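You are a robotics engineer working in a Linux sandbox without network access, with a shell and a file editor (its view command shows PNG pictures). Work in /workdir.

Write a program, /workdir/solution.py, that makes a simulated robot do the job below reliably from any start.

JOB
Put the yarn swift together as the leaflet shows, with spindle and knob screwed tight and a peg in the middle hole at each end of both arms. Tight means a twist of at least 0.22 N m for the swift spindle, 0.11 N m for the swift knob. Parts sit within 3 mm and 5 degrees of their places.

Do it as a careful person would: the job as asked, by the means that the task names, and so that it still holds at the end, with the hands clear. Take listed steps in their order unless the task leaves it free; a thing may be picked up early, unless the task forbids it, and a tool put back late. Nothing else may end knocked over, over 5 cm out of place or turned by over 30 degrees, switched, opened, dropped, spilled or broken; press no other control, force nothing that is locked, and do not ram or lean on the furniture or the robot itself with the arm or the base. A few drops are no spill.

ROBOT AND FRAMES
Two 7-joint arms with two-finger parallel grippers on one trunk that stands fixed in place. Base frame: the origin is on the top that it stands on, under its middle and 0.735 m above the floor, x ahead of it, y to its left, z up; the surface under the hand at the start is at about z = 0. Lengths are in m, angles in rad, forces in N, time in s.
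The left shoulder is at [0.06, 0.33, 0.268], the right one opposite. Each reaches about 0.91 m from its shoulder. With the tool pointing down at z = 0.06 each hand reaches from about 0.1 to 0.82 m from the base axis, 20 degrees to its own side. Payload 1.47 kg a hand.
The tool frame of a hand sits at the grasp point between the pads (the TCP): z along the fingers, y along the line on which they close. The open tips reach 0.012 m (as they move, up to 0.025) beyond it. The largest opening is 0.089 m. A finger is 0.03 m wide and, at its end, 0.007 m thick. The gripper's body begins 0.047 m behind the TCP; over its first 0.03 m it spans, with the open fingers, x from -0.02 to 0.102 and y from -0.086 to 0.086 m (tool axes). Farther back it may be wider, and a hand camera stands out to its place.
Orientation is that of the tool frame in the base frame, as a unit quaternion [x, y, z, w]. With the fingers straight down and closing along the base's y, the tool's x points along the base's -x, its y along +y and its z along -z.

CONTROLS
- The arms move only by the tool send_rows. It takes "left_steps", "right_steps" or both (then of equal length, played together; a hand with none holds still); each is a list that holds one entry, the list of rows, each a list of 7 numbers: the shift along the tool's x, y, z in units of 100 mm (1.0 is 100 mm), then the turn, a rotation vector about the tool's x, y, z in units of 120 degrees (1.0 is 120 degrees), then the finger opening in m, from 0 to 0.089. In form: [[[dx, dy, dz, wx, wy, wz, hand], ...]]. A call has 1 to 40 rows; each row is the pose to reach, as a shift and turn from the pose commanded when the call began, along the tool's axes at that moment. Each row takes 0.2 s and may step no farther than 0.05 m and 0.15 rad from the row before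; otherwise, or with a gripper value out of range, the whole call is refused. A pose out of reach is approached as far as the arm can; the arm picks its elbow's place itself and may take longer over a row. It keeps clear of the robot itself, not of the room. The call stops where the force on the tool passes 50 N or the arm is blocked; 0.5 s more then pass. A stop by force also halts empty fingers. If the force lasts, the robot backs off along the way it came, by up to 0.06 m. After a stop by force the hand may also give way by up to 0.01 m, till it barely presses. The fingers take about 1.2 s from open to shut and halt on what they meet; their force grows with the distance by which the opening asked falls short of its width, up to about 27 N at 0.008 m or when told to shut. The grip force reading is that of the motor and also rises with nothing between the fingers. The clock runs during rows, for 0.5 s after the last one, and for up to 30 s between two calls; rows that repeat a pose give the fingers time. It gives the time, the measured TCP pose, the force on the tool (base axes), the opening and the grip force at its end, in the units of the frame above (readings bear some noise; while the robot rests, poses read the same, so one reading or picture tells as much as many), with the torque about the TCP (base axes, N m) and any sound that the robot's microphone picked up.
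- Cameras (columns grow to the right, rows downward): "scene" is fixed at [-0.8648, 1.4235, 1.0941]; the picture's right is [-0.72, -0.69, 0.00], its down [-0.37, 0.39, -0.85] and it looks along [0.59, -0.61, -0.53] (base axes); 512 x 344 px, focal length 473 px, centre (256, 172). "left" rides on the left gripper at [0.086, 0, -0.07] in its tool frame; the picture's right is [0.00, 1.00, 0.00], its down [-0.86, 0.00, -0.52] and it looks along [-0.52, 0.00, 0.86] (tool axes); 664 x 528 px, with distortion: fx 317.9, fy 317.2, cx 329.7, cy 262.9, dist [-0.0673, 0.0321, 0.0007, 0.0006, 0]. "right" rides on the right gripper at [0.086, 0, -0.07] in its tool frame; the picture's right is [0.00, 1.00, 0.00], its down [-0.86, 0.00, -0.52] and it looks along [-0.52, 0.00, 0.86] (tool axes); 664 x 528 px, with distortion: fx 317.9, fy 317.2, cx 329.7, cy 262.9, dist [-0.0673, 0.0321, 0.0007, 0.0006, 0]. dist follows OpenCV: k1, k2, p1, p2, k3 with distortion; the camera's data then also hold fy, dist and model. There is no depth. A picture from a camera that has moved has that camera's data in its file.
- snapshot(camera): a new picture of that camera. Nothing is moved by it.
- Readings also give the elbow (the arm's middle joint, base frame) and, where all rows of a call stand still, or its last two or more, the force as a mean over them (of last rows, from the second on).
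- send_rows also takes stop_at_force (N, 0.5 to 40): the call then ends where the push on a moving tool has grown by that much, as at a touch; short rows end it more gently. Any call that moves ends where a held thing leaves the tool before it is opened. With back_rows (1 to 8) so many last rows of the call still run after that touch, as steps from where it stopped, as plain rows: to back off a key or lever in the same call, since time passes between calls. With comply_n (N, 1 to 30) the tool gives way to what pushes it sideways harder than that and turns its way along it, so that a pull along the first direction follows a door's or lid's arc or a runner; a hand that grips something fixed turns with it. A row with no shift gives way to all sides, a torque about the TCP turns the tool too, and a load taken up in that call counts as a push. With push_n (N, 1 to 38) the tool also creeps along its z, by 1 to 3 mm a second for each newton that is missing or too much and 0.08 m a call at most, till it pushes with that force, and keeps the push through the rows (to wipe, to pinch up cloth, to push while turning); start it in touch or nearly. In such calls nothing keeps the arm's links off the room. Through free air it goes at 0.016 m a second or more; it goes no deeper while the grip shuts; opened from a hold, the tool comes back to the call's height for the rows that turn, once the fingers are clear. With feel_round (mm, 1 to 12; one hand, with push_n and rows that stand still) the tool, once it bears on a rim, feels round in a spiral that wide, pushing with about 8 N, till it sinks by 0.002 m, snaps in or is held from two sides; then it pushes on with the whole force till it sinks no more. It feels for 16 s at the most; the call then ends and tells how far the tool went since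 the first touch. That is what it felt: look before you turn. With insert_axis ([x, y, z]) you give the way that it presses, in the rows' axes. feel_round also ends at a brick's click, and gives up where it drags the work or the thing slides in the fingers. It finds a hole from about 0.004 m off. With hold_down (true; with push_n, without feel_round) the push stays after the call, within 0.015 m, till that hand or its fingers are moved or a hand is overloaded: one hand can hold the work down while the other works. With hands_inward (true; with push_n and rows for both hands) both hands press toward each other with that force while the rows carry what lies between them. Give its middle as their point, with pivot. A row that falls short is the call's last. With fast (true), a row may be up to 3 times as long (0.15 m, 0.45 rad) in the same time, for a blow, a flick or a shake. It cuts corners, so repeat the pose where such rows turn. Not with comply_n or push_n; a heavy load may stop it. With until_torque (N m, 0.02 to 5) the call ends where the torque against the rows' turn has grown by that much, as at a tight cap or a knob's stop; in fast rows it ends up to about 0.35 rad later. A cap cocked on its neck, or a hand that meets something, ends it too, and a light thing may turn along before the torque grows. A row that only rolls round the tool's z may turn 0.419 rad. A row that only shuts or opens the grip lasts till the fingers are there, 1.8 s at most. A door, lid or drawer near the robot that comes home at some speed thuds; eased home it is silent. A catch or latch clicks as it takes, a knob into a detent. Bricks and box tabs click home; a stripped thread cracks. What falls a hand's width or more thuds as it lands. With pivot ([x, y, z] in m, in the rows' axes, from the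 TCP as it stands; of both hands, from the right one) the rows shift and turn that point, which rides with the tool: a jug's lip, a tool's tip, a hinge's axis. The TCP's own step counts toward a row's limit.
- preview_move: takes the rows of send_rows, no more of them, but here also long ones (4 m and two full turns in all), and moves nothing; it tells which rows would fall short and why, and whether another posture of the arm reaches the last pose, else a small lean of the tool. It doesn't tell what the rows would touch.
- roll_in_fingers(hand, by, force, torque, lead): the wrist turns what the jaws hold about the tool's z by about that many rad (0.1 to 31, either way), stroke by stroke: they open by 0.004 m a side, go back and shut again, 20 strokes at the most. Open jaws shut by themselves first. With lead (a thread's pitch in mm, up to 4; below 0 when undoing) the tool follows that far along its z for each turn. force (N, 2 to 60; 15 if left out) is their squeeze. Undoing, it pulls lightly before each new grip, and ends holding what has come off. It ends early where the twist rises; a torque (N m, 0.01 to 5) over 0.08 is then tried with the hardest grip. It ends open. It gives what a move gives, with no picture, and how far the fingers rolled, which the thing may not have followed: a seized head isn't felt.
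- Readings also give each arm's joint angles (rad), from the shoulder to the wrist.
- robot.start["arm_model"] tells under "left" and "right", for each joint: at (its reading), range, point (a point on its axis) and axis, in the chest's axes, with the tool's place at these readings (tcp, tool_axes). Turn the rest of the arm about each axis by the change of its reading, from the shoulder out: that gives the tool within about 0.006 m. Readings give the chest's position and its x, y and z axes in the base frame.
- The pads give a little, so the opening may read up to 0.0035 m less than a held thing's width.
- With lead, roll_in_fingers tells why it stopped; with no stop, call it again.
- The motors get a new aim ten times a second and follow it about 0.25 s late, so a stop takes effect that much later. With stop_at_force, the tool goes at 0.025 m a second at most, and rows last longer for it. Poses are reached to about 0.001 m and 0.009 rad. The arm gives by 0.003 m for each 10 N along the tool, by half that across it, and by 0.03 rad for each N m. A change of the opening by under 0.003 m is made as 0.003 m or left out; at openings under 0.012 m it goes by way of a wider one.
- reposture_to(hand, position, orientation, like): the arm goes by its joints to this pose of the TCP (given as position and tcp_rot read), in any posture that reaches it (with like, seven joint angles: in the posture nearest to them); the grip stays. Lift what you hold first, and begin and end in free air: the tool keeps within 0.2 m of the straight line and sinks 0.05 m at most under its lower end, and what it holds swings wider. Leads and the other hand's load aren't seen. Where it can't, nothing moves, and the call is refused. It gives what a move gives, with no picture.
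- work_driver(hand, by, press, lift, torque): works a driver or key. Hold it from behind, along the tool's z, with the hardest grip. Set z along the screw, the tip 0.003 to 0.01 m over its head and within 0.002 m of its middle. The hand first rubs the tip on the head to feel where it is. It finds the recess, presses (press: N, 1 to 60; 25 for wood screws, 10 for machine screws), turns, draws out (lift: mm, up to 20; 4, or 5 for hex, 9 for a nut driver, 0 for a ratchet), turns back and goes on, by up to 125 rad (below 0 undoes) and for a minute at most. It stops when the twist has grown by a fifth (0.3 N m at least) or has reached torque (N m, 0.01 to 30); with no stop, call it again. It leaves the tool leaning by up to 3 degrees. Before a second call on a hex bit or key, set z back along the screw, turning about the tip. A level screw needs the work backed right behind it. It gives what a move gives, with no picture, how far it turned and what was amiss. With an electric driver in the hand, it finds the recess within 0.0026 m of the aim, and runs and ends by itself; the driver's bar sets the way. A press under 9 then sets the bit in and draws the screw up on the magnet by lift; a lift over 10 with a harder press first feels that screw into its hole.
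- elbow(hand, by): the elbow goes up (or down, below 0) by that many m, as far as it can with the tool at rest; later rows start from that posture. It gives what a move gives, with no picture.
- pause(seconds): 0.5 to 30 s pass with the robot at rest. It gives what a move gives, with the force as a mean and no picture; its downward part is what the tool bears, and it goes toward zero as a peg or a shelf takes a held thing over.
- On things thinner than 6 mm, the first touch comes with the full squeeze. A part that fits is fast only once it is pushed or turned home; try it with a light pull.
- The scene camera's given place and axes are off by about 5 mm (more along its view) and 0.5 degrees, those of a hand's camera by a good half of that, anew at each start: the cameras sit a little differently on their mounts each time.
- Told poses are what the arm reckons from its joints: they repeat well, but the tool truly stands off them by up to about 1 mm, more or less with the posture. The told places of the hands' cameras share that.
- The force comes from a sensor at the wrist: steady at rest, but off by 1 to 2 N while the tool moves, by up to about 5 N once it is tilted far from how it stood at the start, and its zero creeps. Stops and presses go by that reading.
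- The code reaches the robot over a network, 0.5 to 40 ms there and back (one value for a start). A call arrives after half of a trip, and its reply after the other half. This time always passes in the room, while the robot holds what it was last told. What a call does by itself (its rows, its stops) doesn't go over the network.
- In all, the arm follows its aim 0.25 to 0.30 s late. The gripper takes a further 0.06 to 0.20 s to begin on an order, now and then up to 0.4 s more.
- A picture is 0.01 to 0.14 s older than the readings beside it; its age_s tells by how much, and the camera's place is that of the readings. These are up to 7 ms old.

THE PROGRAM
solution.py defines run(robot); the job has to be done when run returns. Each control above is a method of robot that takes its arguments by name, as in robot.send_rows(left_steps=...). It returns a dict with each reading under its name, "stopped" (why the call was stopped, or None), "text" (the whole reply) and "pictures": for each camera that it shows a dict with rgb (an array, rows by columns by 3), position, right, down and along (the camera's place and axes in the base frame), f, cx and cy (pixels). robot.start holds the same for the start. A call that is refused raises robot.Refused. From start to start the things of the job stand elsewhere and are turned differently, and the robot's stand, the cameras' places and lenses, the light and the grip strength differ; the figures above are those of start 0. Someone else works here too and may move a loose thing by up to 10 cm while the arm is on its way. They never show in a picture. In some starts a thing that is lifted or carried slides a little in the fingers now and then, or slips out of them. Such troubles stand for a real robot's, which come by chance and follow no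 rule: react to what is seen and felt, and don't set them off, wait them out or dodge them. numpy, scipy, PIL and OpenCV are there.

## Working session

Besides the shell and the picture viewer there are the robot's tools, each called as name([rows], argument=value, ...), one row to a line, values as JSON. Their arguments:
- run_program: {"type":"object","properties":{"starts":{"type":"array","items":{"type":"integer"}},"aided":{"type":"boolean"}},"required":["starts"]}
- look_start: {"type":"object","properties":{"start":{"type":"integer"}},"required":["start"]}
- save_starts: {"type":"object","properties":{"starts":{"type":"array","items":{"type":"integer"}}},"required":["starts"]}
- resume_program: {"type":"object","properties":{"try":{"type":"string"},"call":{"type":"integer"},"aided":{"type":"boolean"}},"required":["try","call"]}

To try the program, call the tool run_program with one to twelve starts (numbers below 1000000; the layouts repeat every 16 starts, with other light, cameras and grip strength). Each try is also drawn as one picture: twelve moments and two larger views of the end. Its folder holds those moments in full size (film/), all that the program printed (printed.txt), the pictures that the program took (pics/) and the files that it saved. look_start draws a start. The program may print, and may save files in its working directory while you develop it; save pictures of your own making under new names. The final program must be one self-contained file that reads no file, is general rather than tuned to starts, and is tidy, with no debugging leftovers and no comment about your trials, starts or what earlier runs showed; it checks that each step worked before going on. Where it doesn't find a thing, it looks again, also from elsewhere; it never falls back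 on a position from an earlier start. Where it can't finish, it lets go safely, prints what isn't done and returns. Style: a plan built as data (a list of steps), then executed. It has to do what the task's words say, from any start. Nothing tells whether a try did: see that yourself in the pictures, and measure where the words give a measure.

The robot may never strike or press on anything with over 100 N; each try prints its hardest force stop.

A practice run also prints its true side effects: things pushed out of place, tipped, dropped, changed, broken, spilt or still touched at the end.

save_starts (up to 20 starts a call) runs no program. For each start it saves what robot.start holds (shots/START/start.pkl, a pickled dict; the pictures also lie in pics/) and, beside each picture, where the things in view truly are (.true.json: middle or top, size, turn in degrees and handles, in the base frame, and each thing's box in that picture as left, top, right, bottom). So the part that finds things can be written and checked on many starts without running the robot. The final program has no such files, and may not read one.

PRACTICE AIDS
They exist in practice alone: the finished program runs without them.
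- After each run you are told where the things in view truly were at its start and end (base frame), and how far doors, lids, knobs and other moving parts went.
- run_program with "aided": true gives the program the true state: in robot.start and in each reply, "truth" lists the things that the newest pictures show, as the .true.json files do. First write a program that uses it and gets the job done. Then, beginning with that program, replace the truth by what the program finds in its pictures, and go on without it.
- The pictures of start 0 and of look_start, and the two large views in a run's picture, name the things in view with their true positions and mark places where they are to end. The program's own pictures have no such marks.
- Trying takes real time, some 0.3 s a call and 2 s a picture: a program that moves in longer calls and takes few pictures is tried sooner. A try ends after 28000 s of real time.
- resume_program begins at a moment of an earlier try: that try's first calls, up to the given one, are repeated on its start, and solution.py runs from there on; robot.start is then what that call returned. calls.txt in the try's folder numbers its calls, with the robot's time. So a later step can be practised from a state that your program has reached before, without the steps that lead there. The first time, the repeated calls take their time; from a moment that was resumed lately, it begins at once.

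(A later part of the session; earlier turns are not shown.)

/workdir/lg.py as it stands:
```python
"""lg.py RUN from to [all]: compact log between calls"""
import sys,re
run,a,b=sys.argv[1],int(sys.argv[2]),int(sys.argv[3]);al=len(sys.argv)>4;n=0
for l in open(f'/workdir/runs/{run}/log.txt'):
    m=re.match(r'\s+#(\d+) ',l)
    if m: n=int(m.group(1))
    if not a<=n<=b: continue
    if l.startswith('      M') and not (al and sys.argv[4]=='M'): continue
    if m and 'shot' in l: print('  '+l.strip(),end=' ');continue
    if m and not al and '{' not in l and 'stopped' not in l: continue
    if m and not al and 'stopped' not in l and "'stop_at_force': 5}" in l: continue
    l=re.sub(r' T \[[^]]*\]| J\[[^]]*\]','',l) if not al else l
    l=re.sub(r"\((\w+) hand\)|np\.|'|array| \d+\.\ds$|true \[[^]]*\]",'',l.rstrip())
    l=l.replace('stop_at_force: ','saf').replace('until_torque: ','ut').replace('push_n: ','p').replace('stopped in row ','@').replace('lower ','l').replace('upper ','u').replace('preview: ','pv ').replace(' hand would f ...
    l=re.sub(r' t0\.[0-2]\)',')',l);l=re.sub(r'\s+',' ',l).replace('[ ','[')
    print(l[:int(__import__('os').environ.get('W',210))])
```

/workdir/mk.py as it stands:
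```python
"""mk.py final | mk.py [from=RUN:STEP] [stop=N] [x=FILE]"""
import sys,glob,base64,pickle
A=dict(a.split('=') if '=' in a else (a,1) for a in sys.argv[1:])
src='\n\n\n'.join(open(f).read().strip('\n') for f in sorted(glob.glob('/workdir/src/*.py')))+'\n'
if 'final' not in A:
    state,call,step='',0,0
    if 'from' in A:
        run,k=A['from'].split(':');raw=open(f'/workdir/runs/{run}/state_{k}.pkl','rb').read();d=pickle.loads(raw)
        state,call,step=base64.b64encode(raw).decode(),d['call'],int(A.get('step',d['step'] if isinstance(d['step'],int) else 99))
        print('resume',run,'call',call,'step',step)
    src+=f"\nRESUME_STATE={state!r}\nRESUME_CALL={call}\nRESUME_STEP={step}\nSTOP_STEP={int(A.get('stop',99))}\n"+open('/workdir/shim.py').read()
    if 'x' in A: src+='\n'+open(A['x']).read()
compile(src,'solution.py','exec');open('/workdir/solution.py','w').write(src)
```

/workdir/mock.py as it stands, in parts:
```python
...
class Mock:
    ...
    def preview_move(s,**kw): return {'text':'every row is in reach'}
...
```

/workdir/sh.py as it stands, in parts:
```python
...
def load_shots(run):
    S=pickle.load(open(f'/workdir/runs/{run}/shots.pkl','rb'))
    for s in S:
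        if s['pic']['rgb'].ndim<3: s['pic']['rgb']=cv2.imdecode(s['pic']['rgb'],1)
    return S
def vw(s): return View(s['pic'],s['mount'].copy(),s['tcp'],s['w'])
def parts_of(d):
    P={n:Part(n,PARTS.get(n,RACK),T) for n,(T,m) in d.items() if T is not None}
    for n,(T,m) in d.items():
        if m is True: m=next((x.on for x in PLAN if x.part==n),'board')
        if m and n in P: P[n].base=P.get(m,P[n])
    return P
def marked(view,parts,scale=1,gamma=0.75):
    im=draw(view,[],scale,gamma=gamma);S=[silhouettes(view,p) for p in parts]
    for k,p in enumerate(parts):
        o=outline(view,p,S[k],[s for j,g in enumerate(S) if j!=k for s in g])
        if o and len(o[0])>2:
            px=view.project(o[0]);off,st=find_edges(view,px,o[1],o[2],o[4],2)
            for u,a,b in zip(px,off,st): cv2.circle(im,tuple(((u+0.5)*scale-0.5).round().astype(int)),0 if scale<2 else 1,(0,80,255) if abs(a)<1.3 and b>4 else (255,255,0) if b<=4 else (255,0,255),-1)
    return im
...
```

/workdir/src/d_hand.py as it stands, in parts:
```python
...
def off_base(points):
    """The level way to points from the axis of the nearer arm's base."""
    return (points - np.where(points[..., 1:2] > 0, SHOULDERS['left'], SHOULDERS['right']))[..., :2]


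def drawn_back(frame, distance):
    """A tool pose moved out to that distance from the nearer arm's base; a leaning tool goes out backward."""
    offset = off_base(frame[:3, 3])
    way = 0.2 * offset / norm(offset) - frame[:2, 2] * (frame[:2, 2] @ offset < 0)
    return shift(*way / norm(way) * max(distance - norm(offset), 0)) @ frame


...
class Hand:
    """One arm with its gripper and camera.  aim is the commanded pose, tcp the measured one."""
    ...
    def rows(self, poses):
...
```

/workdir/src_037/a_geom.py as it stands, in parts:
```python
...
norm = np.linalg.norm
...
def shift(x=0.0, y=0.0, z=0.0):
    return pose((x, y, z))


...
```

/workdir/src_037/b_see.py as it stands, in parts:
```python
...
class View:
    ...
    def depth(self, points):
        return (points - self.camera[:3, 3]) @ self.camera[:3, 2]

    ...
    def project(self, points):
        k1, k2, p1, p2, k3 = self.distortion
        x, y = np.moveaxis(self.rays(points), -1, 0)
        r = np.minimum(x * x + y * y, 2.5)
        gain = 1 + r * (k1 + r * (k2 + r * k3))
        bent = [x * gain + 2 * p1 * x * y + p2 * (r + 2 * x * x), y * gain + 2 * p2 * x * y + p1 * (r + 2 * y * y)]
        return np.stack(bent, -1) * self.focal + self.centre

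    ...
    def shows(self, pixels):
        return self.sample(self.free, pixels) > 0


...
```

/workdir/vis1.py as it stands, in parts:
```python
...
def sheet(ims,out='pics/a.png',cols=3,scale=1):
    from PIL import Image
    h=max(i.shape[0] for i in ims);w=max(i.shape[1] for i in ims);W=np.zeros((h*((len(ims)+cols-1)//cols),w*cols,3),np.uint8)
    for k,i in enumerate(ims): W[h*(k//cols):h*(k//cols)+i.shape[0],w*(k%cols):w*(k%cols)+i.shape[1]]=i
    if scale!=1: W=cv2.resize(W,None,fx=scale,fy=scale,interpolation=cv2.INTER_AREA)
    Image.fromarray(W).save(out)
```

run_program(starts=[36,41,45,47,39,51,53,59,62,48,49,50], aided=true)

```text
start 36: the program ran to its end; ended at 1103 s after 521 calls; force stops 0; side effects: none; picture: runs/037_start36/film.png
truly, at the start (base frame, m): upper swift foot middle [0.401, 0.27, 0.02], turned -89.0 degrees; bearing ring middle [0.172, 0.353, 0.004], turned -43.0 degrees; swift arm middle [0.455, 0.295, 0.018], turned -90.0 degrees; swift arm middle [0.455, -0.195, 0.018], turned -90.0 degrees; swift peg middle [0.34, -0.21, 0.062], turned -90.0 degrees; swift peg middle [0.34, -0.258, 0.062], turned -90.0 degrees; swift peg middle [0.34, -0.306, 0.062], turned -90.0 degrees; swift peg middle [0.34, -0.354, 0.062], turned -90.0 degrees; swift spindle middle [0.194, 0.178, 0.026], turned -160.0 degrees; swift knob middle [0.232, -0.228, 0.021], turned -117.0 degrees; lower swift foot middle [0.34, 0.05, 0.02], turned -90.0 degrees; green work board middle [0.34, 0.05, 0.014], turned -90.0 degrees; yarn swift leaflet middle [0.612, 0.068, 0.133], turned -87.0 degrees
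truly, at the end (base frame, m): upper swift foot middle [0.338, 0.049, 0.02], turned -1.0 degrees; swift arm middle [0.339, 0.049, 0.072], turned -91.0 degrees; swift arm middle [0.338, 0.049, 0.072], turned 179.0 degrees; swift peg middle [0.342, 0.194, 0.115], turned -33.0 degrees; swift peg middle [0.193, 0.053, 0.115], turned -9.0 degrees; swift peg middle [0.483, 0.046, 0.115], turned -4.0 degrees; swift peg middle [0.335, -0.096, 0.115], turned -86.0 degrees; swift spindle middle [0.338, 0.049, 0.057], turned 153.0 degrees; swift knob middle [0.338, 0.049, 0.102], turned 47.0 degrees
The swift is put together.
calls 521 shots 100 sim 1103 cpu 74

start 41: the program ran to its end; ended at 1149 s after 548 calls; force stops 0; side effects: none; picture: runs/037_start41/film.png
truly, at the start (base frame, m): upper swift foot middle [0.303, 0.525, 0.019], turned -63.0 degrees; bearing ring middle [0.187, 0.552, 0.012], turned 65.0 degrees; swift arm middle [0.455, 0.345, 0.018], turned -90.0 degrees; swift arm middle [0.455, -0.145, 0.018], turned -90.0 degrees; swift peg middle [0.34, -0.16, 0.062], turned -90.0 degrees; swift peg middle [0.34, -0.208, 0.062], turned -90.0 degrees; swift peg middle [0.34, -0.256, 0.062], turned -90.0 degrees; swift peg middle [0.34, -0.304, 0.062], turned -90.0 degrees; swift spindle middle [0.21, 0.281, 0.026], turned 82.0 degrees; swift knob middle [0.205, -0.187, 0.021], turned 47.0 degrees; lower swift foot middle [0.34, 0.1, 0.02], turned -90.0 degrees; green work board middle [0.34, 0.1, 0.014], turned -90.0 degrees; yarn swift leaflet middle [0.623, 0.064, 0.133], turned -90.0 degrees
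truly, at the end (base frame, m): upper swift foot middle [0.341, 0.101, 0.02], turned 178.0 degrees; bearing ring middle [0.342, 0.101, 0.085], turned 60.0 degrees; swift arm middle [0.341, 0.101, 0.072], turned -92.0 degrees; swift arm middle [0.341, 0.101, 0.072], turned -2.0 degrees; swift peg middle [0.346, 0.246, 0.115], turned -33.0 degrees; swift peg middle [0.486, 0.095, 0.115], turned -116.0 degrees; swift peg middle [0.196, 0.105, 0.115], turned -17.0 degrees; swift peg middle [0.336, -0.044, 0.115], turned -93.0 degrees; swift spindle middle [0.341, 0.101, 0.057], turned 168.0 degrees; swift knob middle [0.341, 0.101, 0.102], turned -136.0 degrees
The swift is put together.
calls 548 shots 107 sim 1149 cpu 119

start 45: the program ran to its end; ended at 1470 s after 695 calls; force stops 0; side effects: none; picture: runs/037_start45/film.png
truly, at the start (base frame, m): upper swift foot middle [0.132, 0.069, 0.017], turned -100.0 degrees; bearing ring middle [0.208, 0.328, 0.013], turned 88.0 degrees; swift arm middle [0.351, 0.326, 0.018], turned -90.0 degrees; swift arm middle [0.405, -0.245, 0.018], turned -90.0 degrees; swift peg middle [0.29, -0.26, 0.062], turned -90.0 degrees; swift peg middle [0.29, -0.308, 0.062], turned -90.0 degrees; swift peg middle [0.29, -0.356, 0.062], turned -90.0 degrees; swift peg middle [0.29, -0.404, 0.062], turned -90.0 degrees; swift knob middle [0.195, -0.3, 0.021], turned -90.0 degrees; yarn swift leaflet middle [0.562, 0.025, 0.133], turned -93.0 degrees; lower swift foot middle [0.29, 0.0, 0.02], turned -90.0 degrees; green work board middle [0.29, 0.0, 0.014], turned -90.0 degrees
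truly, at the end (base frame, m): upper swift foot middle [0.29, -0.001, 0.02], turned 180.0 degrees; swift arm middle [0.291, -0.001, 0.072], turned -91.0 degrees; swift arm middle [0.291, -0.001, 0.072], turned -2.0 degrees; swift peg middle [0.289, -0.145, 0.115], turned -105.0 degrees; swift peg middle [0.435, -0.004, 0.115], turned -4.0 degrees; swift peg middle [0.145, 0.004, 0.115], turned 0.0 degrees; swift peg middle [0.293, 0.144, 0.115], turned -74.0 degrees; swift knob middle [0.29, -0.001, 0.102], turned -166.0 degrees
put upper arm: the upper arm does not go into its place
The swift is put together.
calls 695 shots 119 sim 1470 cpu 82

start 47: the program ran to its end; ended at 666 s after 557 calls; force stops 0; side effects: none; picture: runs/037_start47/film.png
truly, at the start (base frame, m): upper swift foot middle [0.354, 0.211, 0.02], turned -73.0 degrees; bearing ring middle [0.24, 0.366, 0.013], turned 83.0 degrees; swift arm middle [0.455, 0.195, 0.018], turned -90.0 degrees; swift arm middle [0.455, -0.295, 0.018], turned -90.0 degrees; swift peg middle [0.34, -0.31, 0.062], turned -90.0 degrees; swift peg middle [0.34, -0.358, 0.062], turned -90.0 degrees; swift peg middle [0.34, -0.406, 0.062], turned -90.0 degrees; swift peg middle [0.34, -0.454, 0.062], turned -90.0 degrees; swift spindle middle [0.233, -0.01, 0.026], turned 3.0 degrees; swift knob middle [0.298, -0.361, 0.021], turned 79.0 degrees; yarn swift leaflet middle [0.608, -0.074, 0.133], turned -90.0 degrees; lower swift foot middle [0.34, -0.05, 0.02], turned -90.0 degrees; green work board middle [0.34, -0.05, 0.014], turned -90.0 degrees
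truly, at the end (base frame, m): upper swift foot middle [0.342, -0.048, 0.02], turned -180.0 degrees; bearing ring middle [0.061, 0.246, 0.004], turned 169.0 degrees; swift arm middle [0.342, -0.048, 0.072], turned -90.0 degrees; swift arm middle [0.342, -0.048, 0.072], turned -180.0 degrees; swift peg middle [0.34, -0.31, 0.062], turned -90.0 degrees; swift peg middle [0.34, -0.358, 0.062], turned -90.0 degrees; swift peg middle [0.34, -0.406, 0.062], turned -90.0 degrees; swift peg middle [0.34, -0.454, 0.062], turned -90.0 degrees; swift spindle middle [0.342, -0.048, 0.057], turned 135.0 degrees; swift knob middle [0.298, -0.361, 0.021], turned 79.0 degrees
put lower ring: the lower ring slipped out of the left hand
put upper ring: the right hand was held up on its way
put upper ring: no hand has a free way to set the upper ring down
put upper ring: no hand has a free way to set the upper ring down
put upper ring: no hand has a free way to set the upper ring down
no hand has a free way to set the upper ring down
Not done: put upper ring, put knob, screw knob, centre knob, tighten knob, square arms, put peg 1, put peg 2, put peg 3, put peg 4, square arms, inspect
calls 557 shots 53 sim 666 cpu 90

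start 39: the program ran to its end; ended at 1166 s after 588 calls; force stops 0; side effects: none; picture: runs/037_start39/film.png
truly, at the start (base frame, m): upper swift foot middle [0.322, 0.454, 0.019], turned -99.0 degrees; bearing ring middle [0.159, 0.334, 0.013], turned 66.0 degrees; swift arm middle [0.405, 0.295, 0.018], turned -90.0 degrees; swift arm middle [0.405, -0.195, 0.018], turned -90.0 degrees; swift peg middle [0.29, -0.21, 0.062], turned -90.0 degrees; swift peg middle [0.29, -0.258, 0.062], turned -90.0 degrees; swift peg middle [0.29, -0.306, 0.062], turned -90.0 degrees; swift peg middle [0.29, -0.354, 0.062], turned -90.0 degrees; swift spindle middle [0.187, 0.142, 0.026], turned -40.0 degrees; swift knob middle [0.195, -0.25, 0.021], turned -90.0 degrees; yarn swift leaflet middle [0.56, 0.05, 0.133], turned -90.0 degrees; lower swift foot middle [0.29, 0.05, 0.02], turned -90.0 degrees; green work board middle [0.29, 0.05, 0.014], turned -90.0 degrees
truly, at the end (base frame, m): upper swift foot middle [0.292, 0.05, 0.02], turned -180.0 degrees; swift arm middle [0.293, 0.05, 0.072], turned -91.0 degrees; swift arm middle [0.293, 0.05, 0.072], turned -1.0 degrees; swift peg middle [0.296, 0.194, 0.115], turned -29.0 degrees; swift peg middle [0.289, -0.095, 0.115], turned -108.0 degrees; swift peg middle [0.147, 0.054, 0.115], turned -3.0 degrees; swift peg middle [0.438, 0.046, 0.115], turned -1.0 degrees; swift knob middle [0.292, 0.05, 0.102], turned -114.0 degrees
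The swift is put together.
calls 588 shots 112 sim 1166 cpu 72

start 51: the program ran to its end; ended at 1286 s after 608 calls; force stops 0; side effects: none; picture: runs/037_start51/film.png
truly, at the start (base frame, m): upper swift foot middle [0.298, 0.387, 0.018], turned -85.0 degrees; bearing ring middle [0.199, 0.237, 0.013], turned -158.0 degrees; bearing ring middle [0.185, 0.288, 0.011], turned -176.0 degrees; swift arm middle [0.455, 0.195, 0.018], turned -90.0 degrees; swift arm middle [0.455, -0.295, 0.018], turned -90.0 degrees; swift peg middle [0.34, -0.31, 0.062], turned -90.0 degrees; swift peg middle [0.34, -0.358, 0.062], turned -90.0 degrees; swift peg middle [0.34, -0.406, 0.062], turned -90.0 degrees; swift peg middle [0.34, -0.454, 0.062], turned -90.0 degrees; swift spindle middle [0.28, 0.114, 0.026], turned -1.0 degrees; swift knob middle [0.26, -0.351, 0.021], turned 46.0 degrees; yarn swift leaflet middle [0.61, -0.085, 0.133], turned -88.0 degrees; lower swift foot middle [0.34, -0.05, 0.02], turned -90.0 degrees; green work board middle [0.34, -0.05, 0.014], turned -90.0 degrees
truly, at the end (base frame, m): upper swift foot middle [0.342, -0.047, 0.02], turned -179.0 degrees; bearing ring middle [0.342, -0.047, 0.085], turned -136.0 degrees; swift arm middle [0.342, -0.047, 0.072], turned -89.0 degrees; swift arm middle [0.342, -0.047, 0.072], turned -180.0 degrees; swift peg middle [0.197, -0.048, 0.115], turned -4.0 degrees; swift peg middle [0.341, 0.098, 0.115], turned -85.0 degrees; swift peg middle [0.344, -0.192, 0.115], turned -72.0 degrees; swift peg middle [0.487, -0.046, 0.115], turned 21.0 degrees; swift spindle middle [0.342, -0.048, 0.057], turned 146.0 degrees; swift knob middle [0.342, -0.048, 0.102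], turned 110.0 degrees
put upper foot: the upper foot slipped out of the left hand
put upper foot: the upper foot slipped out of the left hand
The swift is put together.
calls 608 shots 114 sim 1286 cpu 77

start 53: the program ran to its end; ended at 704 s after 311 calls; force stops 0; side effects: none; picture: runs/037_start53/film.png
truly, at the start (base frame, m): upper swift foot middle [0.355, 0.25, 0.02], turned -90.0 degrees; swift arm middle [0.426, 0.245, 0.018], turned -85.0 degrees; swift arm middle [0.455, -0.295, 0.018], turned -90.0 degrees; swift peg middle [0.34, -0.31, 0.062], turned -90.0 degrees; swift peg middle [0.34, -0.358, 0.062], turned -90.0 degrees; swift peg middle [0.34, -0.406, 0.062], turned -90.0 degrees; swift peg middle [0.34, -0.454, 0.062], turned -90.0 degrees; swift knob middle [0.245, -0.35, 0.021], turned -90.0 degrees; lower swift foot middle [0.34, -0.05, 0.02], turned -90.0 degrees; green work board middle [0.34, -0.05, 0.014], turned -90.0 degrees; yarn swift leaflet middle [0.608, -0.044, 0.133], turned -90.0 degrees
truly, at the end (base frame, m): upper swift foot middle [0.339, -0.049, 0.02], turned 2.0 degrees; swift arm middle [0.34, -0.049, 0.072], turned -89.0 degrees; swift arm middle [0.339, -0.049, 0.072], turned -179.0 degrees; swift peg middle [0.34, -0.31, 0.062], turned -90.0 degrees; swift peg middle [0.34, -0.358, 0.062], turned -90.0 degrees; swift peg middle [0.34, -0.406, 0.062], turned -90.0 degrees; swift peg middle [0.34, -0.454, 0.062], turned -90.0 degrees; swift spindle middle [0.339, -0.049, 0.057], turned 128.0 degrees; swift knob middle [0.245, -0.35, 0.021], turned -90.0 degrees
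put upper ring: no hand has a free way to the upper ring
put upper ring: no hand has a free way to the upper ring
put upper ring: no hand has a free way to the upper ring
put upper ring: no hand has a free way to the upper ring
Not done: put upper ring, put knob, screw knob, centre knob, tighten knob, square arms, put peg 1, put peg 2, put peg 3, put peg 4, square arms, inspect
calls 311 shots 55 sim 704 cpu 42

start 59: the program ran to its end; ended at 1086 s after 544 calls; force stops 0; side effects: none; picture: runs/037_start59/film.png
truly, at the start (base frame, m): upper swift foot middle [0.348, 0.569, 0.019], turned 103.0 degrees; swift arm middle [0.455, 0.395, 0.018], turned -90.0 degrees; swift arm middle [0.455, -0.095, 0.018], turned -90.0 degrees; swift peg middle [0.34, -0.11, 0.062], turned -90.0 degrees; swift peg middle [0.34, -0.158, 0.062], turned -90.0 degrees; swift peg middle [0.34, -0.206, 0.062], turned -90.0 degrees; swift peg middle [0.34, -0.254, 0.062], turned -90.0 degrees; swift spindle middle [0.288, 0.228, 0.026], turned -4.0 degrees; swift knob middle [0.245, -0.15, 0.021], turned -90.0 degrees; lower swift foot middle [0.34, 0.15, 0.02], turned -90.0 degrees; green work board middle [0.34, 0.15, 0.014], turned -90.0 degrees; yarn swift leaflet middle [0.605, 0.133, 0.133], turned -90.0 degrees
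truly, at the end (base frame, m): upper swift foot middle [0.342, 0.15, 0.02], turned 0.0 degrees; bearing ring middle [0.343, 0.15, 0.085], turned -78.0 degrees; swift arm middle [0.343, 0.15, 0.072], turned -90.0 degrees; swift arm middle [0.342, 0.15, 0.072], turned 0.0 degrees; swift peg middle [0.344, 0.295, 0.115], turned -45.0 degrees; swift peg middle [0.342, 0.005, 0.115], turned -122.0 degrees; swift peg middle [0.487, 0.149, 0.115], turned -115.0 degrees; swift peg middle [0.197, 0.151, 0.115], turned -15.0 degrees; swift spindle middle [0.342, 0.15, 0.057], turned 178.0 degrees; swift knob middle [0.342, 0.15, 0.102], turned 86.0 degrees
The swift is put together.
calls 544 shots 108 sim 1086 cpu 76

start 62: the program ran to its end; ended at 1074 s after 528 calls; force stops 0; side effects: none; picture: runs/037_start62/film.png
truly, at the start (base frame, m): upper swift foot middle [0.31, 0.451, 0.02], turned 142.0 degrees; bearing ring middle [0.205, 0.59, 0.013], turned 75.0 degrees; swift arm middle [0.455, 0.395, 0.018], turned -90.0 degrees; swift arm middle [0.455, -0.095, 0.018], turned -90.0 degrees; swift peg middle [0.34, -0.11, 0.062], turned -90.0 degrees; swift peg middle [0.34, -0.158, 0.062], turned -90.0 degrees; swift peg middle [0.34, -0.206, 0.062], turned -90.0 degrees; swift peg middle [0.34, -0.254, 0.062], turned -90.0 degrees; swift spindle middle [0.187, 0.254, 0.017], turned -10.0 degrees; swift knob middle [0.245, -0.15, 0.021], turned -90.0 degrees; lower swift foot middle [0.34, 0.15, 0.02], turned -90.0 degrees; yarn swift leaflet middle [0.613, 0.168, 0.133], turned -91.0 degrees; green work board middle [0.34, 0.15, 0.014], turned -90.0 degrees
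truly, at the end (base frame, m): upper swift foot middle [0.342, 0.15, 0.02], turned 180.0 degrees; bearing ring middle [0.342, 0.15, 0.085], turned 29.0 degrees; swift arm middle [0.342, 0.15, 0.072], turned -91.0 degrees; swift arm middle [0.342, 0.15, 0.072], turned 0.0 degrees; swift peg middle [0.344, 0.295, 0.115], turned -43.0 degrees; swift peg middle [0.341, 0.005, 0.115], turned -122.0 degrees; swift peg middle [0.488, 0.149, 0.115], turned -105.0 degrees; swift peg middle [0.197, 0.151, 0.115], turned -10.0 degrees; swift spindle middle [0.342, 0.15, 0.057], turned 139.0 degrees; swift knob middle [0.342, 0.15, 0.102], turned 101.0 degrees
The swift is put together.
calls 528 shots 103 sim 1074 cpu 77

start 48: the program ran to its end; ended at 1122 s after 559 calls; force stops 0; side effects: none; picture: runs/037_start48/film.png
truly, at the start (base frame, m): upper swift foot middle [0.28, 0.614, 0.019], turned -106.0 degrees; bearing ring middle [0.094, 0.521, 0.004], turned 94.0 degrees; bearing ring middle [0.038, 0.538, 0.004], turned -152.0 degrees; swift arm middle [0.394, 0.492, 0.018], turned -84.0 degrees; swift arm middle [0.405, -0.045, 0.018], turned -90.0 degrees; swift peg middle [0.29, -0.06, 0.062], turned -90.0 degrees; swift peg middle [0.29, -0.108, 0.062], turned -90.0 degrees; swift peg middle [0.29, -0.156, 0.062], turned -90.0 degrees; swift peg middle [0.29, -0.204, 0.062], turned -90.0 degrees; swift spindle middle [0.211, 0.286, 0.026], turned -87.0 degrees; swift knob middle [0.232, -0.086, 0.021], turned -77.0 degrees; yarn swift leaflet middle [0.569, 0.268, 0.133], turned -90.0 degrees; lower swift foot middle [0.29, 0.2, 0.02], turned -90.0 degrees; green work board middle [0.29, 0.2, 0.014], turned -90.0 degrees
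truly, at the end (base frame, m): upper swift foot middle [0.293, 0.199, 0.02], turned -180.0 degrees; bearing ring middle [0.294, 0.199, 0.085], turned 95.0 degrees; swift arm middle [0.294, 0.199, 0.072], turned -90.0 degrees; swift arm middle [0.294, 0.199, 0.072], turned 0.0 degrees; swift peg middle [0.293, 0.054, 0.115], turned -138.0 degrees; swift peg middle [0.295, 0.344, 0.115], turned -28.0 degrees; swift peg middle [0.149, 0.199, 0.115], turned -176.0 degrees; swift peg middle [0.439, 0.199, 0.115], turned -116.0 degrees; swift spindle middle [0.294, 0.199, 0.057], turned -4.0 degrees; swift knob middle [0.294, 0.199, 0.102], turned -170.0 degrees
The swift is put together.
calls 558 shots 106 sim 1122 cpu 72

start 49: the program ran to its end; ended at 1131 s after 550 calls; force stops 0; side effects: none; picture: runs/037_start49/film.png
truly, at the start (base frame, m): upper swift foot middle [0.349, 0.376, 0.019], turned 65.0 degrees; bearing ring middle [0.245, 0.327, 0.013], turned 41.0 degrees; bearing ring middle [0.178, 0.334, 0.009], turned -132.0 degrees; swift arm middle [0.455, 0.195, 0.018], turned -90.0 degrees; swift arm middle [0.455, -0.295, 0.018], turned -90.0 degrees; swift peg middle [0.34, -0.31, 0.062], turned -90.0 degrees; swift peg middle [0.34, -0.358, 0.062], turned -90.0 degrees; swift peg middle [0.34, -0.406, 0.062], turned -90.0 degrees; swift peg middle [0.34, -0.454, 0.062], turned -90.0 degrees; swift spindle middle [0.214, 0.096, 0.026], turned -78.0 degrees; swift knob middle [0.244, -0.331, 0.021], turned -78.0 degrees; yarn swift leaflet middle [0.616, -0.145, 0.133], turned -92.0 degrees; lower swift foot middle [0.34, -0.05, 0.02], turned -90.0 degrees; green work board middle [0.34, -0.05, 0.014], turned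 -90.0 degrees
truly, at the end (base frame, m): upper swift foot middle [0.341, -0.05, 0.02], turned 0.0 degrees; bearing ring middle [0.342, -0.05, 0.085], turned -137.0 degrees; swift arm middle [0.342, -0.05, 0.072], turned -90.0 degrees; swift arm middle [0.342, -0.05, 0.072], turned 180.0 degrees; swift peg middle [0.197, -0.049, 0.115], turned -2.0 degrees; swift peg middle [0.343, 0.095, 0.115], turned -88.0 degrees; swift peg middle [0.341, -0.195, 0.115], turned -77.0 degrees; swift peg middle [0.487, -0.051, 0.115], turned 21.0 degrees; swift spindle middle [0.342, -0.05, 0.057], turned -12.0 degrees; swift knob middle [0.342, -0.05, 0.102], turned 44.0 degrees
The swift is put together.
calls 550 shots 105 sim 1131 cpu 63

start 50: the program ran to its end; ended at 1012 s after 499 calls; force stops 0; side effects: none; picture: runs/037_start50/film.png
truly, at the start (base frame, m): upper swift foot middle [0.192, 0.233, 0.02], turned -88.0 degrees; bearing ring middle [0.158, 0.517, 0.013], turned -175.0 degrees; swift arm middle [0.363, 0.5, 0.018], turned -83.0 degrees; swift arm middle [0.405, -0.045, 0.018], turned -90.0 degrees; swift peg middle [0.29, -0.06, 0.062], turned -90.0 degrees; swift peg middle [0.29, -0.108, 0.062], turned -90.0 degrees; swift peg middle [0.29, -0.156, 0.062], turned -90.0 degrees; swift peg middle [0.29, -0.204, 0.062], turned -90.0 degrees; swift spindle middle [0.265, 0.505, 0.026], turned 170.0 degrees; swift knob middle [0.212, -0.082, 0.021], turned 158.0 degrees; yarn swift leaflet middle [0.564, 0.216, 0.133], turned -92.0 degrees; lower swift foot middle [0.29, 0.2, 0.02], turned -90.0 degrees; green work board middle [0.29, 0.2, 0.014], turned -90.0 degrees
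truly, at the end (base frame, m): upper swift foot middle [0.29, 0.2, 0.02], turned 1.0 degrees; bearing ring middle [0.291, 0.2, 0.085], turned 61.0 degrees; swift arm middle [0.291, 0.2, 0.072], turned -89.0 degrees; swift arm middle [0.291, 0.2, 0.072], turned -179.0 degrees; swift peg middle [0.146, 0.197, 0.115], turned -109.0 degrees; swift peg middle [0.288, 0.345, 0.115], turned -24.0 degrees; swift peg middle [0.436, 0.203, 0.115], turned -105.0 degrees; swift peg middle [0.293, 0.054, 0.115], turned -118.0 degrees; swift spindle middle [0.29, 0.2, 0.057], turned -125.0 degrees; swift knob middle [0.29, 0.2, 0.102], turned 37.0 degrees
The swift is put together.
calls 499 shots 102 sim 1012 cpu 69
```

```bash
cd /workdir; grep -nE "^  !|thud|crack" runs/037_*/log.txt | cut -c6-150 | grep -v "start53\|no hand has a free way to set" | head -20; grep -n "STEP 9" runs/037_start47/log.txt runs/037_start53/log.txt; W=220 python lg.py 037_start53 286 311 all | sed 's/ T \[[^]]*\]//' | tail -32; grep "search ('upper ring\|search ('lower ring\|search ('spindle\|search ('block" runs/037_start53/log.txt | cut -c1-150
```

```text
037_start45/log.txt:76:  ! first_in_reach no hand has a free way to the upper foot
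037_start45/log.txt:440:  !! the upper arm does not go into its place
037_start47/log.txt:252:  !! the lower ring slipped out of the left hand
037_start47/log.txt:415:  !! the right hand was held up on its way
037_start51/log.txt:85:  !! the upper foot slipped out of the left hand
037_start51/log.txt:119:  !! the upper foot slipped out of the left hand
runs/037_start47/log.txt:395:=== STEP 9 call 278
runs/037_start53/log.txt:415:=== STEP 9 call 297
runs/037_start53/log.txt:424:=== STEP 9r1 call 301
runs/037_start53/log.txt:433:=== STEP 9r2 call 305
runs/037_start53/log.txt:442:=== STEP 9r3 call 309
 #295 673s send r n1 [301.1 -49.5 94.1] w42.4 F [-0.1 0.1 -0.2] J[0.3, -0.1, 0.6, 2.6, 0.1, 0.6, 0.8]
 #296 675s send r n5 [301. -49.8 144.7] w42.4 F [-0.3 -0.2 0.3] J[0.3, -0.3, 0.5, 2.5, 0.2, 0.8, 0.7]
  #297 shot 48 right  sight_swift (sh0.92, [(lfoot, 0.55, (339.6 -48.5 9.0 y-88.5)), (larm, 1.00, (339.6 -48.5 63.4 y-88.7)), (uarm, 0.98, (339.6 -48.5 63.4 y1.2))], err [0.6 0.5 -0. ] y-89 t0)
 in_place (uarm, True, sh0.98, d0.3, (339.8 -48.5 63.6 y1.2), err [0.8 0.5 0.6] y-179 t180)
=== STEP 9 call 297
=== put uring
 ! first_in_reach no hand has a free way to the uring
 !! no hand has a free way to the uring
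 #298 678s send r n8 [414.8 -93. 259.6] w42.4 F [-0.1 0.4 -0.1] J[0.2, -0.2, 0.4, 2.1, 0.1, 1.2, 0.4]
  #299 shot 49 right  #300 681s send r n13 [294.2 25.5 260.6] w42.4 F [-0.1 -0.1 -0.2] J[0.5, -0.2, 0.5, 2.1, 0.1, 1.2, -0.5]
  #301 shot 50 right  sight_swift (sh0.98, [(lfoot, 0.99, (339.8 -48.8 9.0 y-88.6)), (larm, 0.99, (339.8 -48.8 63.4 y-88.7)), (uarm, 0.97, (339.8 -48.8 63.4 y1.4))], err [0.8 0.2 -0. ] y-89 t0)
=== STEP 9r1 call 301
=== put uring
 ! first_in_reach no hand has a free way to the uring
 !! no hand has a free way to the uring
 #302 685s send r n13 [415. -92.6 260. ] w42.4 F [-0.4 0.3 0. ] J[0.2, -0.2, 0.3, 2.1, 0.1, 1.2, 0.3]
  #303 shot 51 right  #304 688s send r n13 [295.2 25.9 259.5] w42.4 F [0. 0. -0.4] J[0.5, -0.2, 0.5, 2.1, 0.1, 1.2, -0.5]
  #305 shot 52 right  sight_swift (sh0.97, [(lfoot, 0.98, (339.8 -48.7 9.0 y-88.6)), (larm, 1.00, (339.8 -48.7 63.4 y-88.7)), (uarm, 0.97, (339.8 -48.7 63.4 y1.4))], err [0.8 0.3 -0. ] y-89 t0)
=== STEP 9r2 call 305
=== put uring
 ! first_in_reach no hand has a free way to the uring
 !! no hand has a free way to the uring
 #306 692s send r n13 [415.5 -92.7 259.1] w42.4 F [-0.2 -0.3 0. ] J[0.2, -0.2, 0.3, 2.1, 0.1, 1.2, 0.3]
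  #307 shot 53 right  #308 696s send r n13 [294.9 27.2 260.6] w42.4 F [0.3 0. -0.1] J[0.5, -0.2, 0.5, 2.1, 0.1, 1.2, -0.5]
  #309 shot 54 right  sight_swift (sh0.97, [(lfoot, 1.00, (339.7 -48.5 9.0 y-88.7)), (larm, 0.99, (339.7 -48.5 63.4 y-88.7)), (uarm, 0.98, (339.7 -48.5 63.4 y1.4))], err [0.7 0.5 -0. ] y-89 t0)
=== STEP 9r3 call 309
=== put uring
 ! first_in_reach no hand has a free way to the uring
 !! no hand has a free way to the uring
 #310 702s send r n22 [276.6 -692.7 316.4] w42.4 F [-0.7 -0.3 -0.3] J[-0.5, -0.2, -0.5, 2.0, -0.1, 1.3, 0.0]
 #311 704s send r n7 [132.1 -743.7 330.7] w42.4 F [0. -0.1 0.3] J[-0.7, -0.3, -0.6, 2.0, -0.2, 1.4, 0.1]
=== STEP 21 call 311
    search ('spindle', ('q0.97', '(93.4 101.2 17.0 y-138.5 t90.0)', 'err [-0.1  0.6 -0. ] true [0.111, 0.081, 0.017] y-138 t90')) 1.3s
    search ('lower ring', ('q0.95', '(258.8 366.3 9.0 y-0.1 t0.0)', 'err [71.8 75.3  1. ] true [0.187, 0.291, 0.012] y-20 t37')) 0.3s
    search ('upper ring', ('q0.72', '(187.7 296.5 3.5 y1.8 t30.6)', 'err [-1.3  5.9 -5.1] true [0.187, 0.291, 0.012] y-20 t37')) 2.2s
    search ('block', ('q1.00', '(250.1 201.2 9.0 y-0.0 t0.0)', '')) 0.5s
```

```bash
cd /workdir && python - <<'E'
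from sh import *
S=load_shots('037_start53');ims=[]
c=np.array([0.187,0.291,0.012])
for i,s in enumerate(S):
    v=vw(s);d=norm(v.camera[:3,3]-c)
    if v.shows(v.project(c)[None,None]).all() and v.depth(c)>0 and d<0.45:
        P=parts_of(S[-1]['before']);u,w=v.project(c).round().astype(int);r=40
        if r<u<664-r and r<w<528-r:
            im=marked(v,[P['upper ring']],4)[(w-r)*4:(w+r)*4,(u-r)*4:(u+r)*4].copy();cv2.putText(im,'%d %.2f'%(i,d),(5,22),0,0.7,(255,0,0),2);ims.append(im)
sheet(ims[:12],cols=4)
E
W=240 python lg.py 037_start47 277 292 all | sed 's/ T \[[^]]*\]//' | head -34
```

```text
 #277 603s send r n5 [303.9 -47. 141.3] w42.3 F [0. 0. 0.1] J[0.3, -0.2, 0.5, 2.5, 0.2, 0.8, 0.7]
  #278 shot 50 right  sight_swift (sh0.95, [(lfoot, 0.76, (343.0 -46.7 9.0 y-90.9)), (larm, 1.00, (343.0 -46.7 63.4 y-90.1)), (uarm, 0.96, (343.0 -46.7 63.4 y0.1))], err [1. 1.3 -0. ] y-91 t0)
 in_place (uarm, True, sh0.97, d0.4, (343.4 -46.6 63.5 y0.1), err [1.3 1.4 0.5] y-180 t180)
=== STEP 9 call 278
=== put uring
 #279 610s send r n22 [270.5 -685.5 299.3] w42.3 F [0.1 -0.1 -0.1] J[-0.5, -0.2, -0.4, 2.1, -0.1, 1.3, 0.2]
 #280 612s send r n7 [131.7 -743.5 331. ] w42.3 F [0. -0.1 0. ] J[-0.7, -0.3, -0.6, 2.0, -0.2, 1.4, 0.1]
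 #281 614s send l n1 [130.1 743.7 330. ] w88.7 F [0.1 0.2 0.7] J[-1.0, -0.2, -0.4, 2.0, -0.1, 1.4, 0.1]
 pv left row 21, 22 (row 21: the arm would meet the robots body; short by 0.01 m and 0.035 rad; another posture of the arm reaches the last pose)
 #283 615s send r n1 [131.7 -743.4 330.9] w88.7 F [0. -0.1 0.1] J[-0.7, -0.3, -0.6, 2.0, -0.2, 1.4, 0.1]
 first_in_reach to the uring: R [0.57, 1.56, 0.03, -2.87, 0.26, -0.91] c7.41 0.089 INDIRECT
 #285 620s send r n22 [420.2 -301.8 119.9] w88.7 F [-0.2 -0.3 0.1] J[0.3, -0.4, -0.3, 3.0, 0.2, 0.1, -0.4]
 #286 626s send r n22 [205.1 178.9 122.7] w88.7 F [0.4 -0.3 0. ] J[1.3, 0.2, 0.0, 2.3, 2.3, 0.3, -2.5]
 #287 628s send r n10 [64.2 237.3 76.8] w88.7 F [0.4 -0.3 0.2] J[1.5, 0.4, 0.0, 2.2, 2.5, 0.4, -2.7]
  #288 shot 51 right  locate (uring, q1.00, (59.2 249.0 0.0 y-0.8), err [-0.8 0. 0. ] y169 t0)
 first_in_reach to the uring: R [0.57, 1.57, 0.03, -2.89, 0.24, -0.92] c6.94 0.089 INDIRECT
 #290 630s send r n3 [63.1 237.8 77.1] w88.7 F [0.3 -0.3 0.3] J[1.5, 0.4, 0.0, 2.2, 2.5, 0.4, -2.7]
 #291 634s send r n13 {saf5} [63.2 237.7 28.1] w88.7 F [0.4 -0.1 0.3] J[1.5, 0.5, -0.0, 2.2, 2.6, 0.5, -2.8]
  #292 shot 52 right Traceback (most recent call last):
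  File "<stdin>", line 10, in <module>
  File "/workdir/dev.py", line 30, in sheet
    h=max(i.shape[0] for i in ims);w=max(i.shape[1] for i in ims);W=np.zeros((h*((len(ims)+cols-1)//cols),w*cols,3),np.uint8)
ValueError: max() iterable argument is empty
```

View /workdir/pics/a.png

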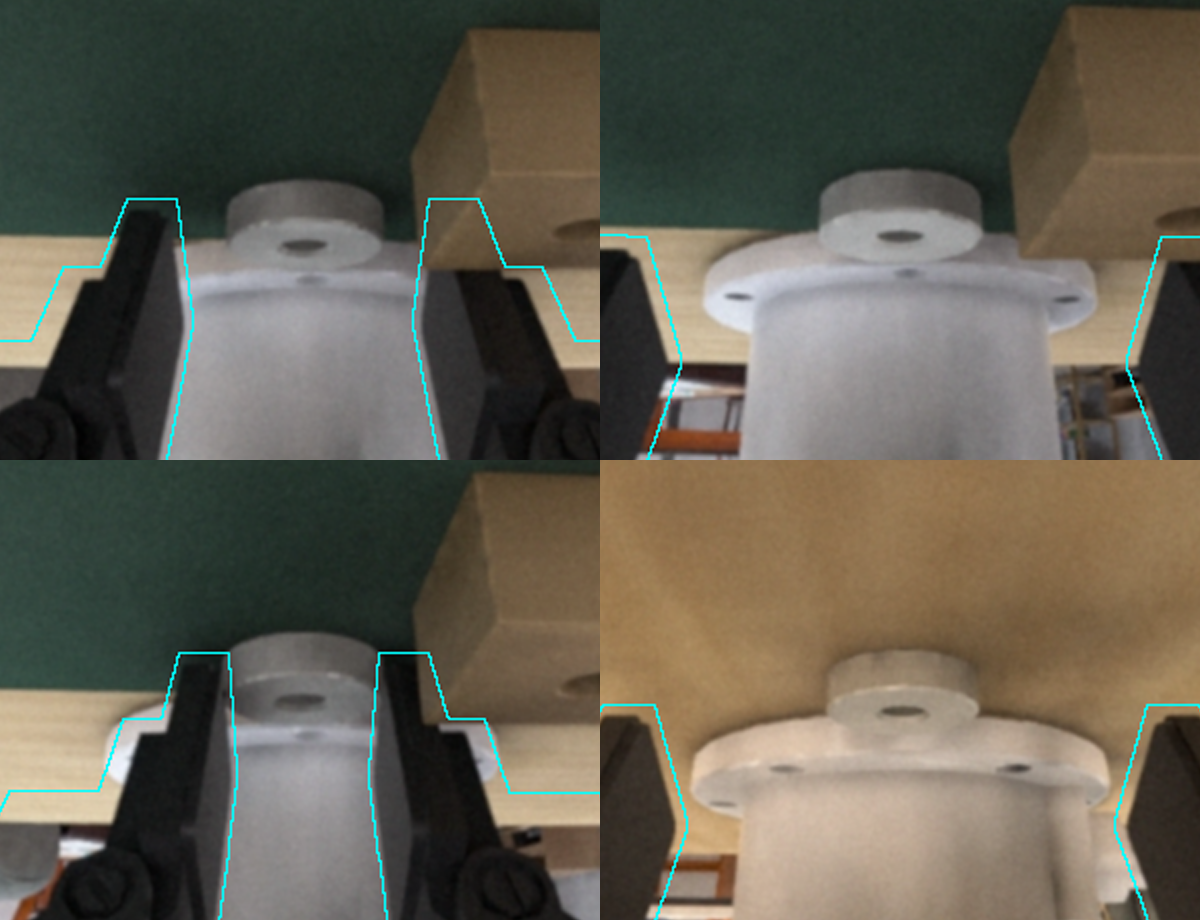

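```bash
cd /workdir && python - <<'E'
from sh import *
S=load_shots('037_start53');ims=[]
c=np.array([0.187,0.291,0.012])
for i,s in enumerate(S):
    v=vw(s);d=norm(v.camera[:3,3]-c)
    if v.shows(v.project(c)[None,None]).all() and v.depth(c)>0:
        P=parts_of(S[-1]['before']);u,w=v.project(c).round().astype(int);r=40;u=np.clip(u,r,664-r);w=np.clip(w,r,528-r)
        im=marked(v,[P['upper ring']],4)[(w-r)*4:(w+r)*4,(u-r)*4:(u+r)*4].copy();cv2.putText(im,'%d %.2f'%(i,d),(5,22),0,0.7,(255,0,0),2);ims.append(im)
print(len(ims));sheet(ims[:8],cols=4)
E
sed -n 412,422p runs/037_start47/log.txt | cut -c1-420
```

```text
9
      #293 636s send r n1  [ 63.  237.6  27.8] w29.9 F [ 0.5 -0.1  0.4] T [-0.04  0.06  0.04] J[1.5, 0.5, -0.0, 2.2, 2.6, 0.5, -2.8] 
    close_on ('upper ring', 'sh1.00', '(58.7 249.1 0.0 y-0.8 t0.0)', 'err [-1.3  0.1  0. ] true [0.06, 0.249, 0.004] y169 t0', 'grip', '(-15.4 -0.0 26.1 y99.5 t125.7)') 0.0s
      #294 637s send r n3  [ 63.9 234.2  31.2] w29.9 F [ 0.2 -0.1 -0.1] T [0.   0.04 0.02] J[1.5, 0.5, -0.0, 2.2, 2.6, 0.5, -2.8] right hand out of reach, approached as far as the arm can: row 1 (row 1: the arm would meet the robot's body; short by 0.043 m and 0.0 rad)
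  !! the right hand was held up on its way
      preview: right hand would fall short: row 1, 2, 3, 4 (row 1: the arm would meet the robot's body; short by 0.033 m and 0.0 rad; another posture of the arm reaches the last pose)
      preview: right hand would fall short: row 1, 2, 3, 4 (row 1: the arm would meet the robot's body; short by 0.033 m and 0.0 rad; another posture of the arm reaches the last pose)
      preview: right hand would fall short: row 1, 2, 3, 4, 19, 20, 21, 22, 23 (row 1: the arm would meet the robot's body; short by 0.033 m and 0.0 rad; another posture of the arm reaches the last pose)
      preview: right hand would fall short: row 1, 2, 3, 4 (row 1: the arm would meet the robot's body; short by 0.033 m and 0.0 rad; another posture of the arm reaches the last pose)
      preview: right hand would fall short: row 1, 2, 3, 4 (row 1: the arm would meet the robot's body; short by 0.033 m and 0.0 rad; another posture of the arm reaches the last pose)
      preview: right hand would fall short: row 1, 2, 3, 4 (row 1: the arm would meet the robot's body; short by 0.033 m and 0.0 rad; another posture of the arm reaches the last pose)
      preview: right hand would fall short: row 1, 2, 3, 4 (row 1: the arm would meet the robot's body; short by 0.033 m and 0.0 rad; another posture of the arm reaches the last pose)
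```

View /workdir/pics/a.png

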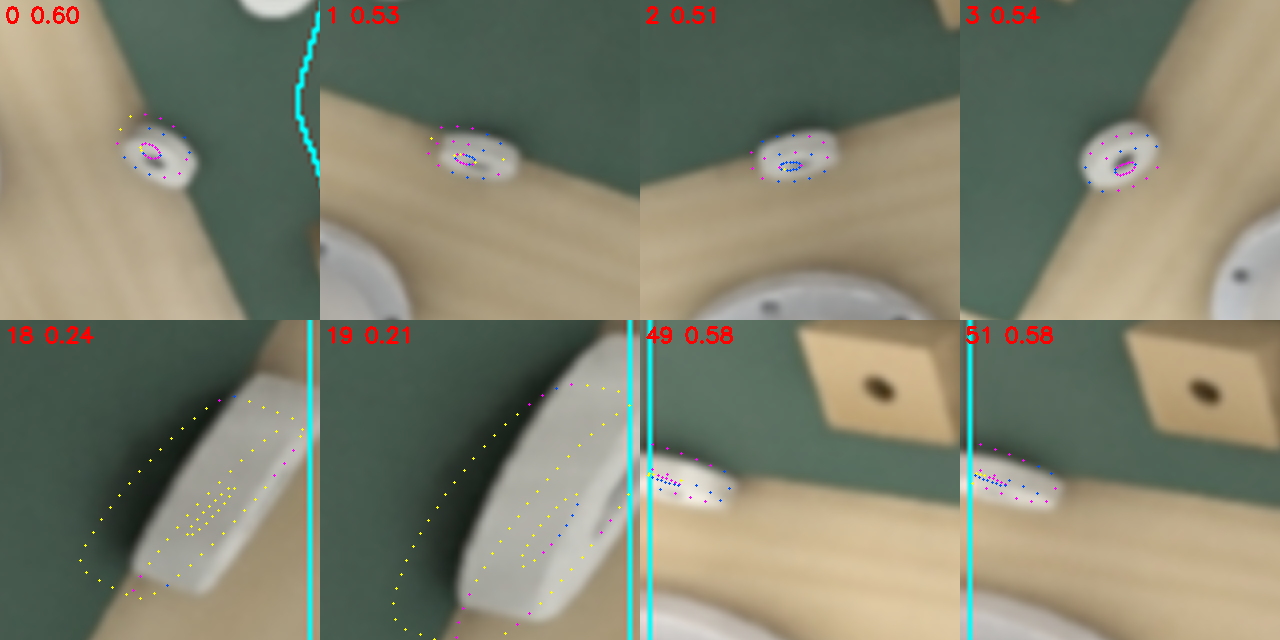

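```bash
cd /workdir && cat > x36.py <<'E'
def run(robot):
    h = Hand(robot, 'right'); h.opening = 0.0; d = norm(off_base(h.aim[:3, 3]))
    C = {'back%.0f' % (1000 * s): h.aim @ shift(z=-s) for s in (0.02, 0.03, 0.048, 0.07, 0.1)}
    C.update({'out%.0f up%.0f' % (1000 * o, 1000 * u): shift(z=u) @ drawn_back(h.aim, d + o) for o, u in ((0.015, 0.045), (0.022, 0.04), (0.032, 0.036), (0.045, 0.015), (0.06, 0.04), (0.03, 0.08))})
    for n, T in C.items():
        print(n, T[:3, 3].round(3), robot.preview_move(**h.rows([T]))['text'][:150].replace('right hand would fall short: row 1', ''))
E
python mk.py x=x36.py; W=200 python lg.py 037_start45 290 400 | head -90 | cut -c1-150
```

```text
 #291 645s send r n35 {saf3} [251. 1. 111.8] w28.1 F [0.1 0.2 0.1] @13 : TOUCH
 #296 660s send r n23 {saf3} [251.9 1.4 93.5] w28.1 F [-0.2 0. 0. ] @20 : TOUCH
 feel_in (False, over floor 2.0, free, ([0. , 0.3, -1.8]))
 first_in_reach to the place of the uarm: R [0.38, 1.05, 0.09, -4.19, -0.02, -0.01] c0.02 
  #312 shot 46 right  sight_load (sh0.86 q0.92, grip, (39.9 0.4 27.5 y-0.1 t179.8), err [2.2 -0.8 3.4] y-180 t180)
 sight_swift (sh0.98, [(lfoot, 0.78, (290.9 1.2 9.0 y-89.8)), (larm, 0.99, (290.9 1.2 63.4 y-89.6))], err [0.9 0.2 0. ] y-90 t0)
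 #314 709s send r n35 {saf3} [251.5 1.3 111.1] w28.1 F [0.1 0.6 -0.1] @13 : TOUCH
 #317 717s send r n23 {saf3} [251.5 1.5 92.7] w28.1 F [-0.6 0.1 -0.3] @21 : TOUCH
 feel_in (False, over floor 1.4, free, ([-0.2, 0.4, -1.7]))
 !! the uarm does not go into its place
 first_in_reach to set the uarm down: R [0.37, 0.36, 0.04, -5.08, -0.0, 0.0] c1.19 
 #333 768s send r n19 {saf3} [400.9 -199.7 42.2] w28.1 F [-0.6 0.7 0.1] @14 : TOUCH
  #336 shot 47 right  locate (uarm, q1.00, (401.2 -237.4 9.3 y-90.0), err [0.2 -0.4 0.3] y90 t180)
 set_down 
  #341 shot 48 left   #343 shot 49 left  sight_swift (sh0.92, [(lfoot, 0.96, (290.4 -0.0 9.0 y-89.8)), (larm, 0.96, (290.4 -0.0 63.4 y-89.9))], err [1
=== STEP 8r1 call 345
=== put uarm
 first_in_reach to the uarm: R [0.35, 0.16, 0.04, -1.73, 0.0, -0.0] c0.56 0.046 
  #350 shot 50 right  locate (uarm, q0.96, (400.8 -237.1 9.3 y-90.0), err [-0.2 -0.1 0.3] y90 t180)
 first_in_reach to the uarm: R [0.35, 0.16, 0.04, -1.73, -0.0, 0.0] c0.07 0.046 
  #354 shot 51 right  close_on (uarm, sh1.00, (401.0 -237.1 9.6 y-90.0), err [1. -0.1 0.6] y90 t180, grip, (38.0 0.0 27.9 y180.0 t180.0))
 first_in_reach to the place of the uarm: R [0.38, 1.04, 0.09, -4.18, -0.0, -0.0] c0.18 
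  #360 shot 52 right  sight_load (sh0.98 q0.99, grip, (38.4 0.2 27.6 y179.9 t179.9), err [1. -0.5 0.6] y0 t180)
 sight_swift (sh0.90, [(lfoot, 0.59, (290.1 1.1 9.0 y-89.9)), (larm, 0.99, (290.1 1.1 63.4 y-89.8))], err [1.1 0.1 0. ] y-90 t0)
 #362 827s send r n35 {saf3} [251.8 1.6 91.1] w28.1 F [-0.2 0.5 -0.1] @34 : TOUCH
 feel_in (True, over floor 0.7, free, ([-0.5, 0.2, -1.7]))
  #366 shot 53 right  sight_swift (sh0.92, [(lfoot, 0.56, (290.4 1.2 9.0 y-89.9)), (larm, 1.00, (290.4 1.2 63.4 y-89.9)), (uarm, 1.00, (290.4 1.2 63.4
 in_place (uarm, True, sh1.00, d0.4, (290.8 1.2 63.6 y-0.2), err [0.8 0.2 0.6] y0 t180)
=== STEP 9 call 366
=== put uring
 first_in_reach to the uring: L [0.14, 0.95, 0.03, -0.93, 0.6, 0.45] c5.88 0.048 INDIRECT
  #373 shot 54 left  locate (uring, q1.00, (136.1 444.0 7.9 y0.7 t27.7), err [0.3 0.1 1.5] y-88 t27)
 first_in_reach to the uring: L [0.14, 0.95, 0.04, -0.97, 0.62, 0.43] c5.44 0.048 INDIRECT
  #377 shot 55 left  close_on (uring, sh0.89, (135.8 444.3 7.9 y0.7 t27.7), err [-0.1 0.4 1.4] y-87 t27, grip, (-14.8 0.0 23.7 y176.2 t109.3))
 first_in_reach to set the uring down: L [0.28, 0.32, 0.03, -5.04, -1.17, 0.4] c1.05 
 #384 874s send l n20 {saf3} [326.9 418. 32.4] w29.9 F [0.7 0.1 1.2] @17 : TOUCH
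  #387 shot 56 left  locate (uring, q0.98, (327.0 399.7 9.0 y88.4), err [1. -0.3 0. ] y3 t0)
 set_down 
 first_in_reach to the uring: L [0.28, 0.26, 0.04, -3.14, 0.0, 0.0] c0.50 0.048 
  #392 shot 57 left  locate (uring, q1.00, (327.7 399.1 9.1 y87.0), err [1.7 -0.9 0.1] y3 t0)
 first_in_reach to the uring: L [0.28, 0.25, 0.04, -3.14, 0.0, 0.0] c0.01 0.048 
  #396 shot 58 left  close_on (uring, sh0.99, (327.8 399.2 9.3 y87.1), err [1.8 0.2 0.3] y3 t0, grip, (-0.8 -0.0 25.6 y-72.6 t179.8))
 first_in_reach to the place of the uring: L [0.4, -0.96, 0.11, -1.88, 0.0, -0.0] c0.04 
```

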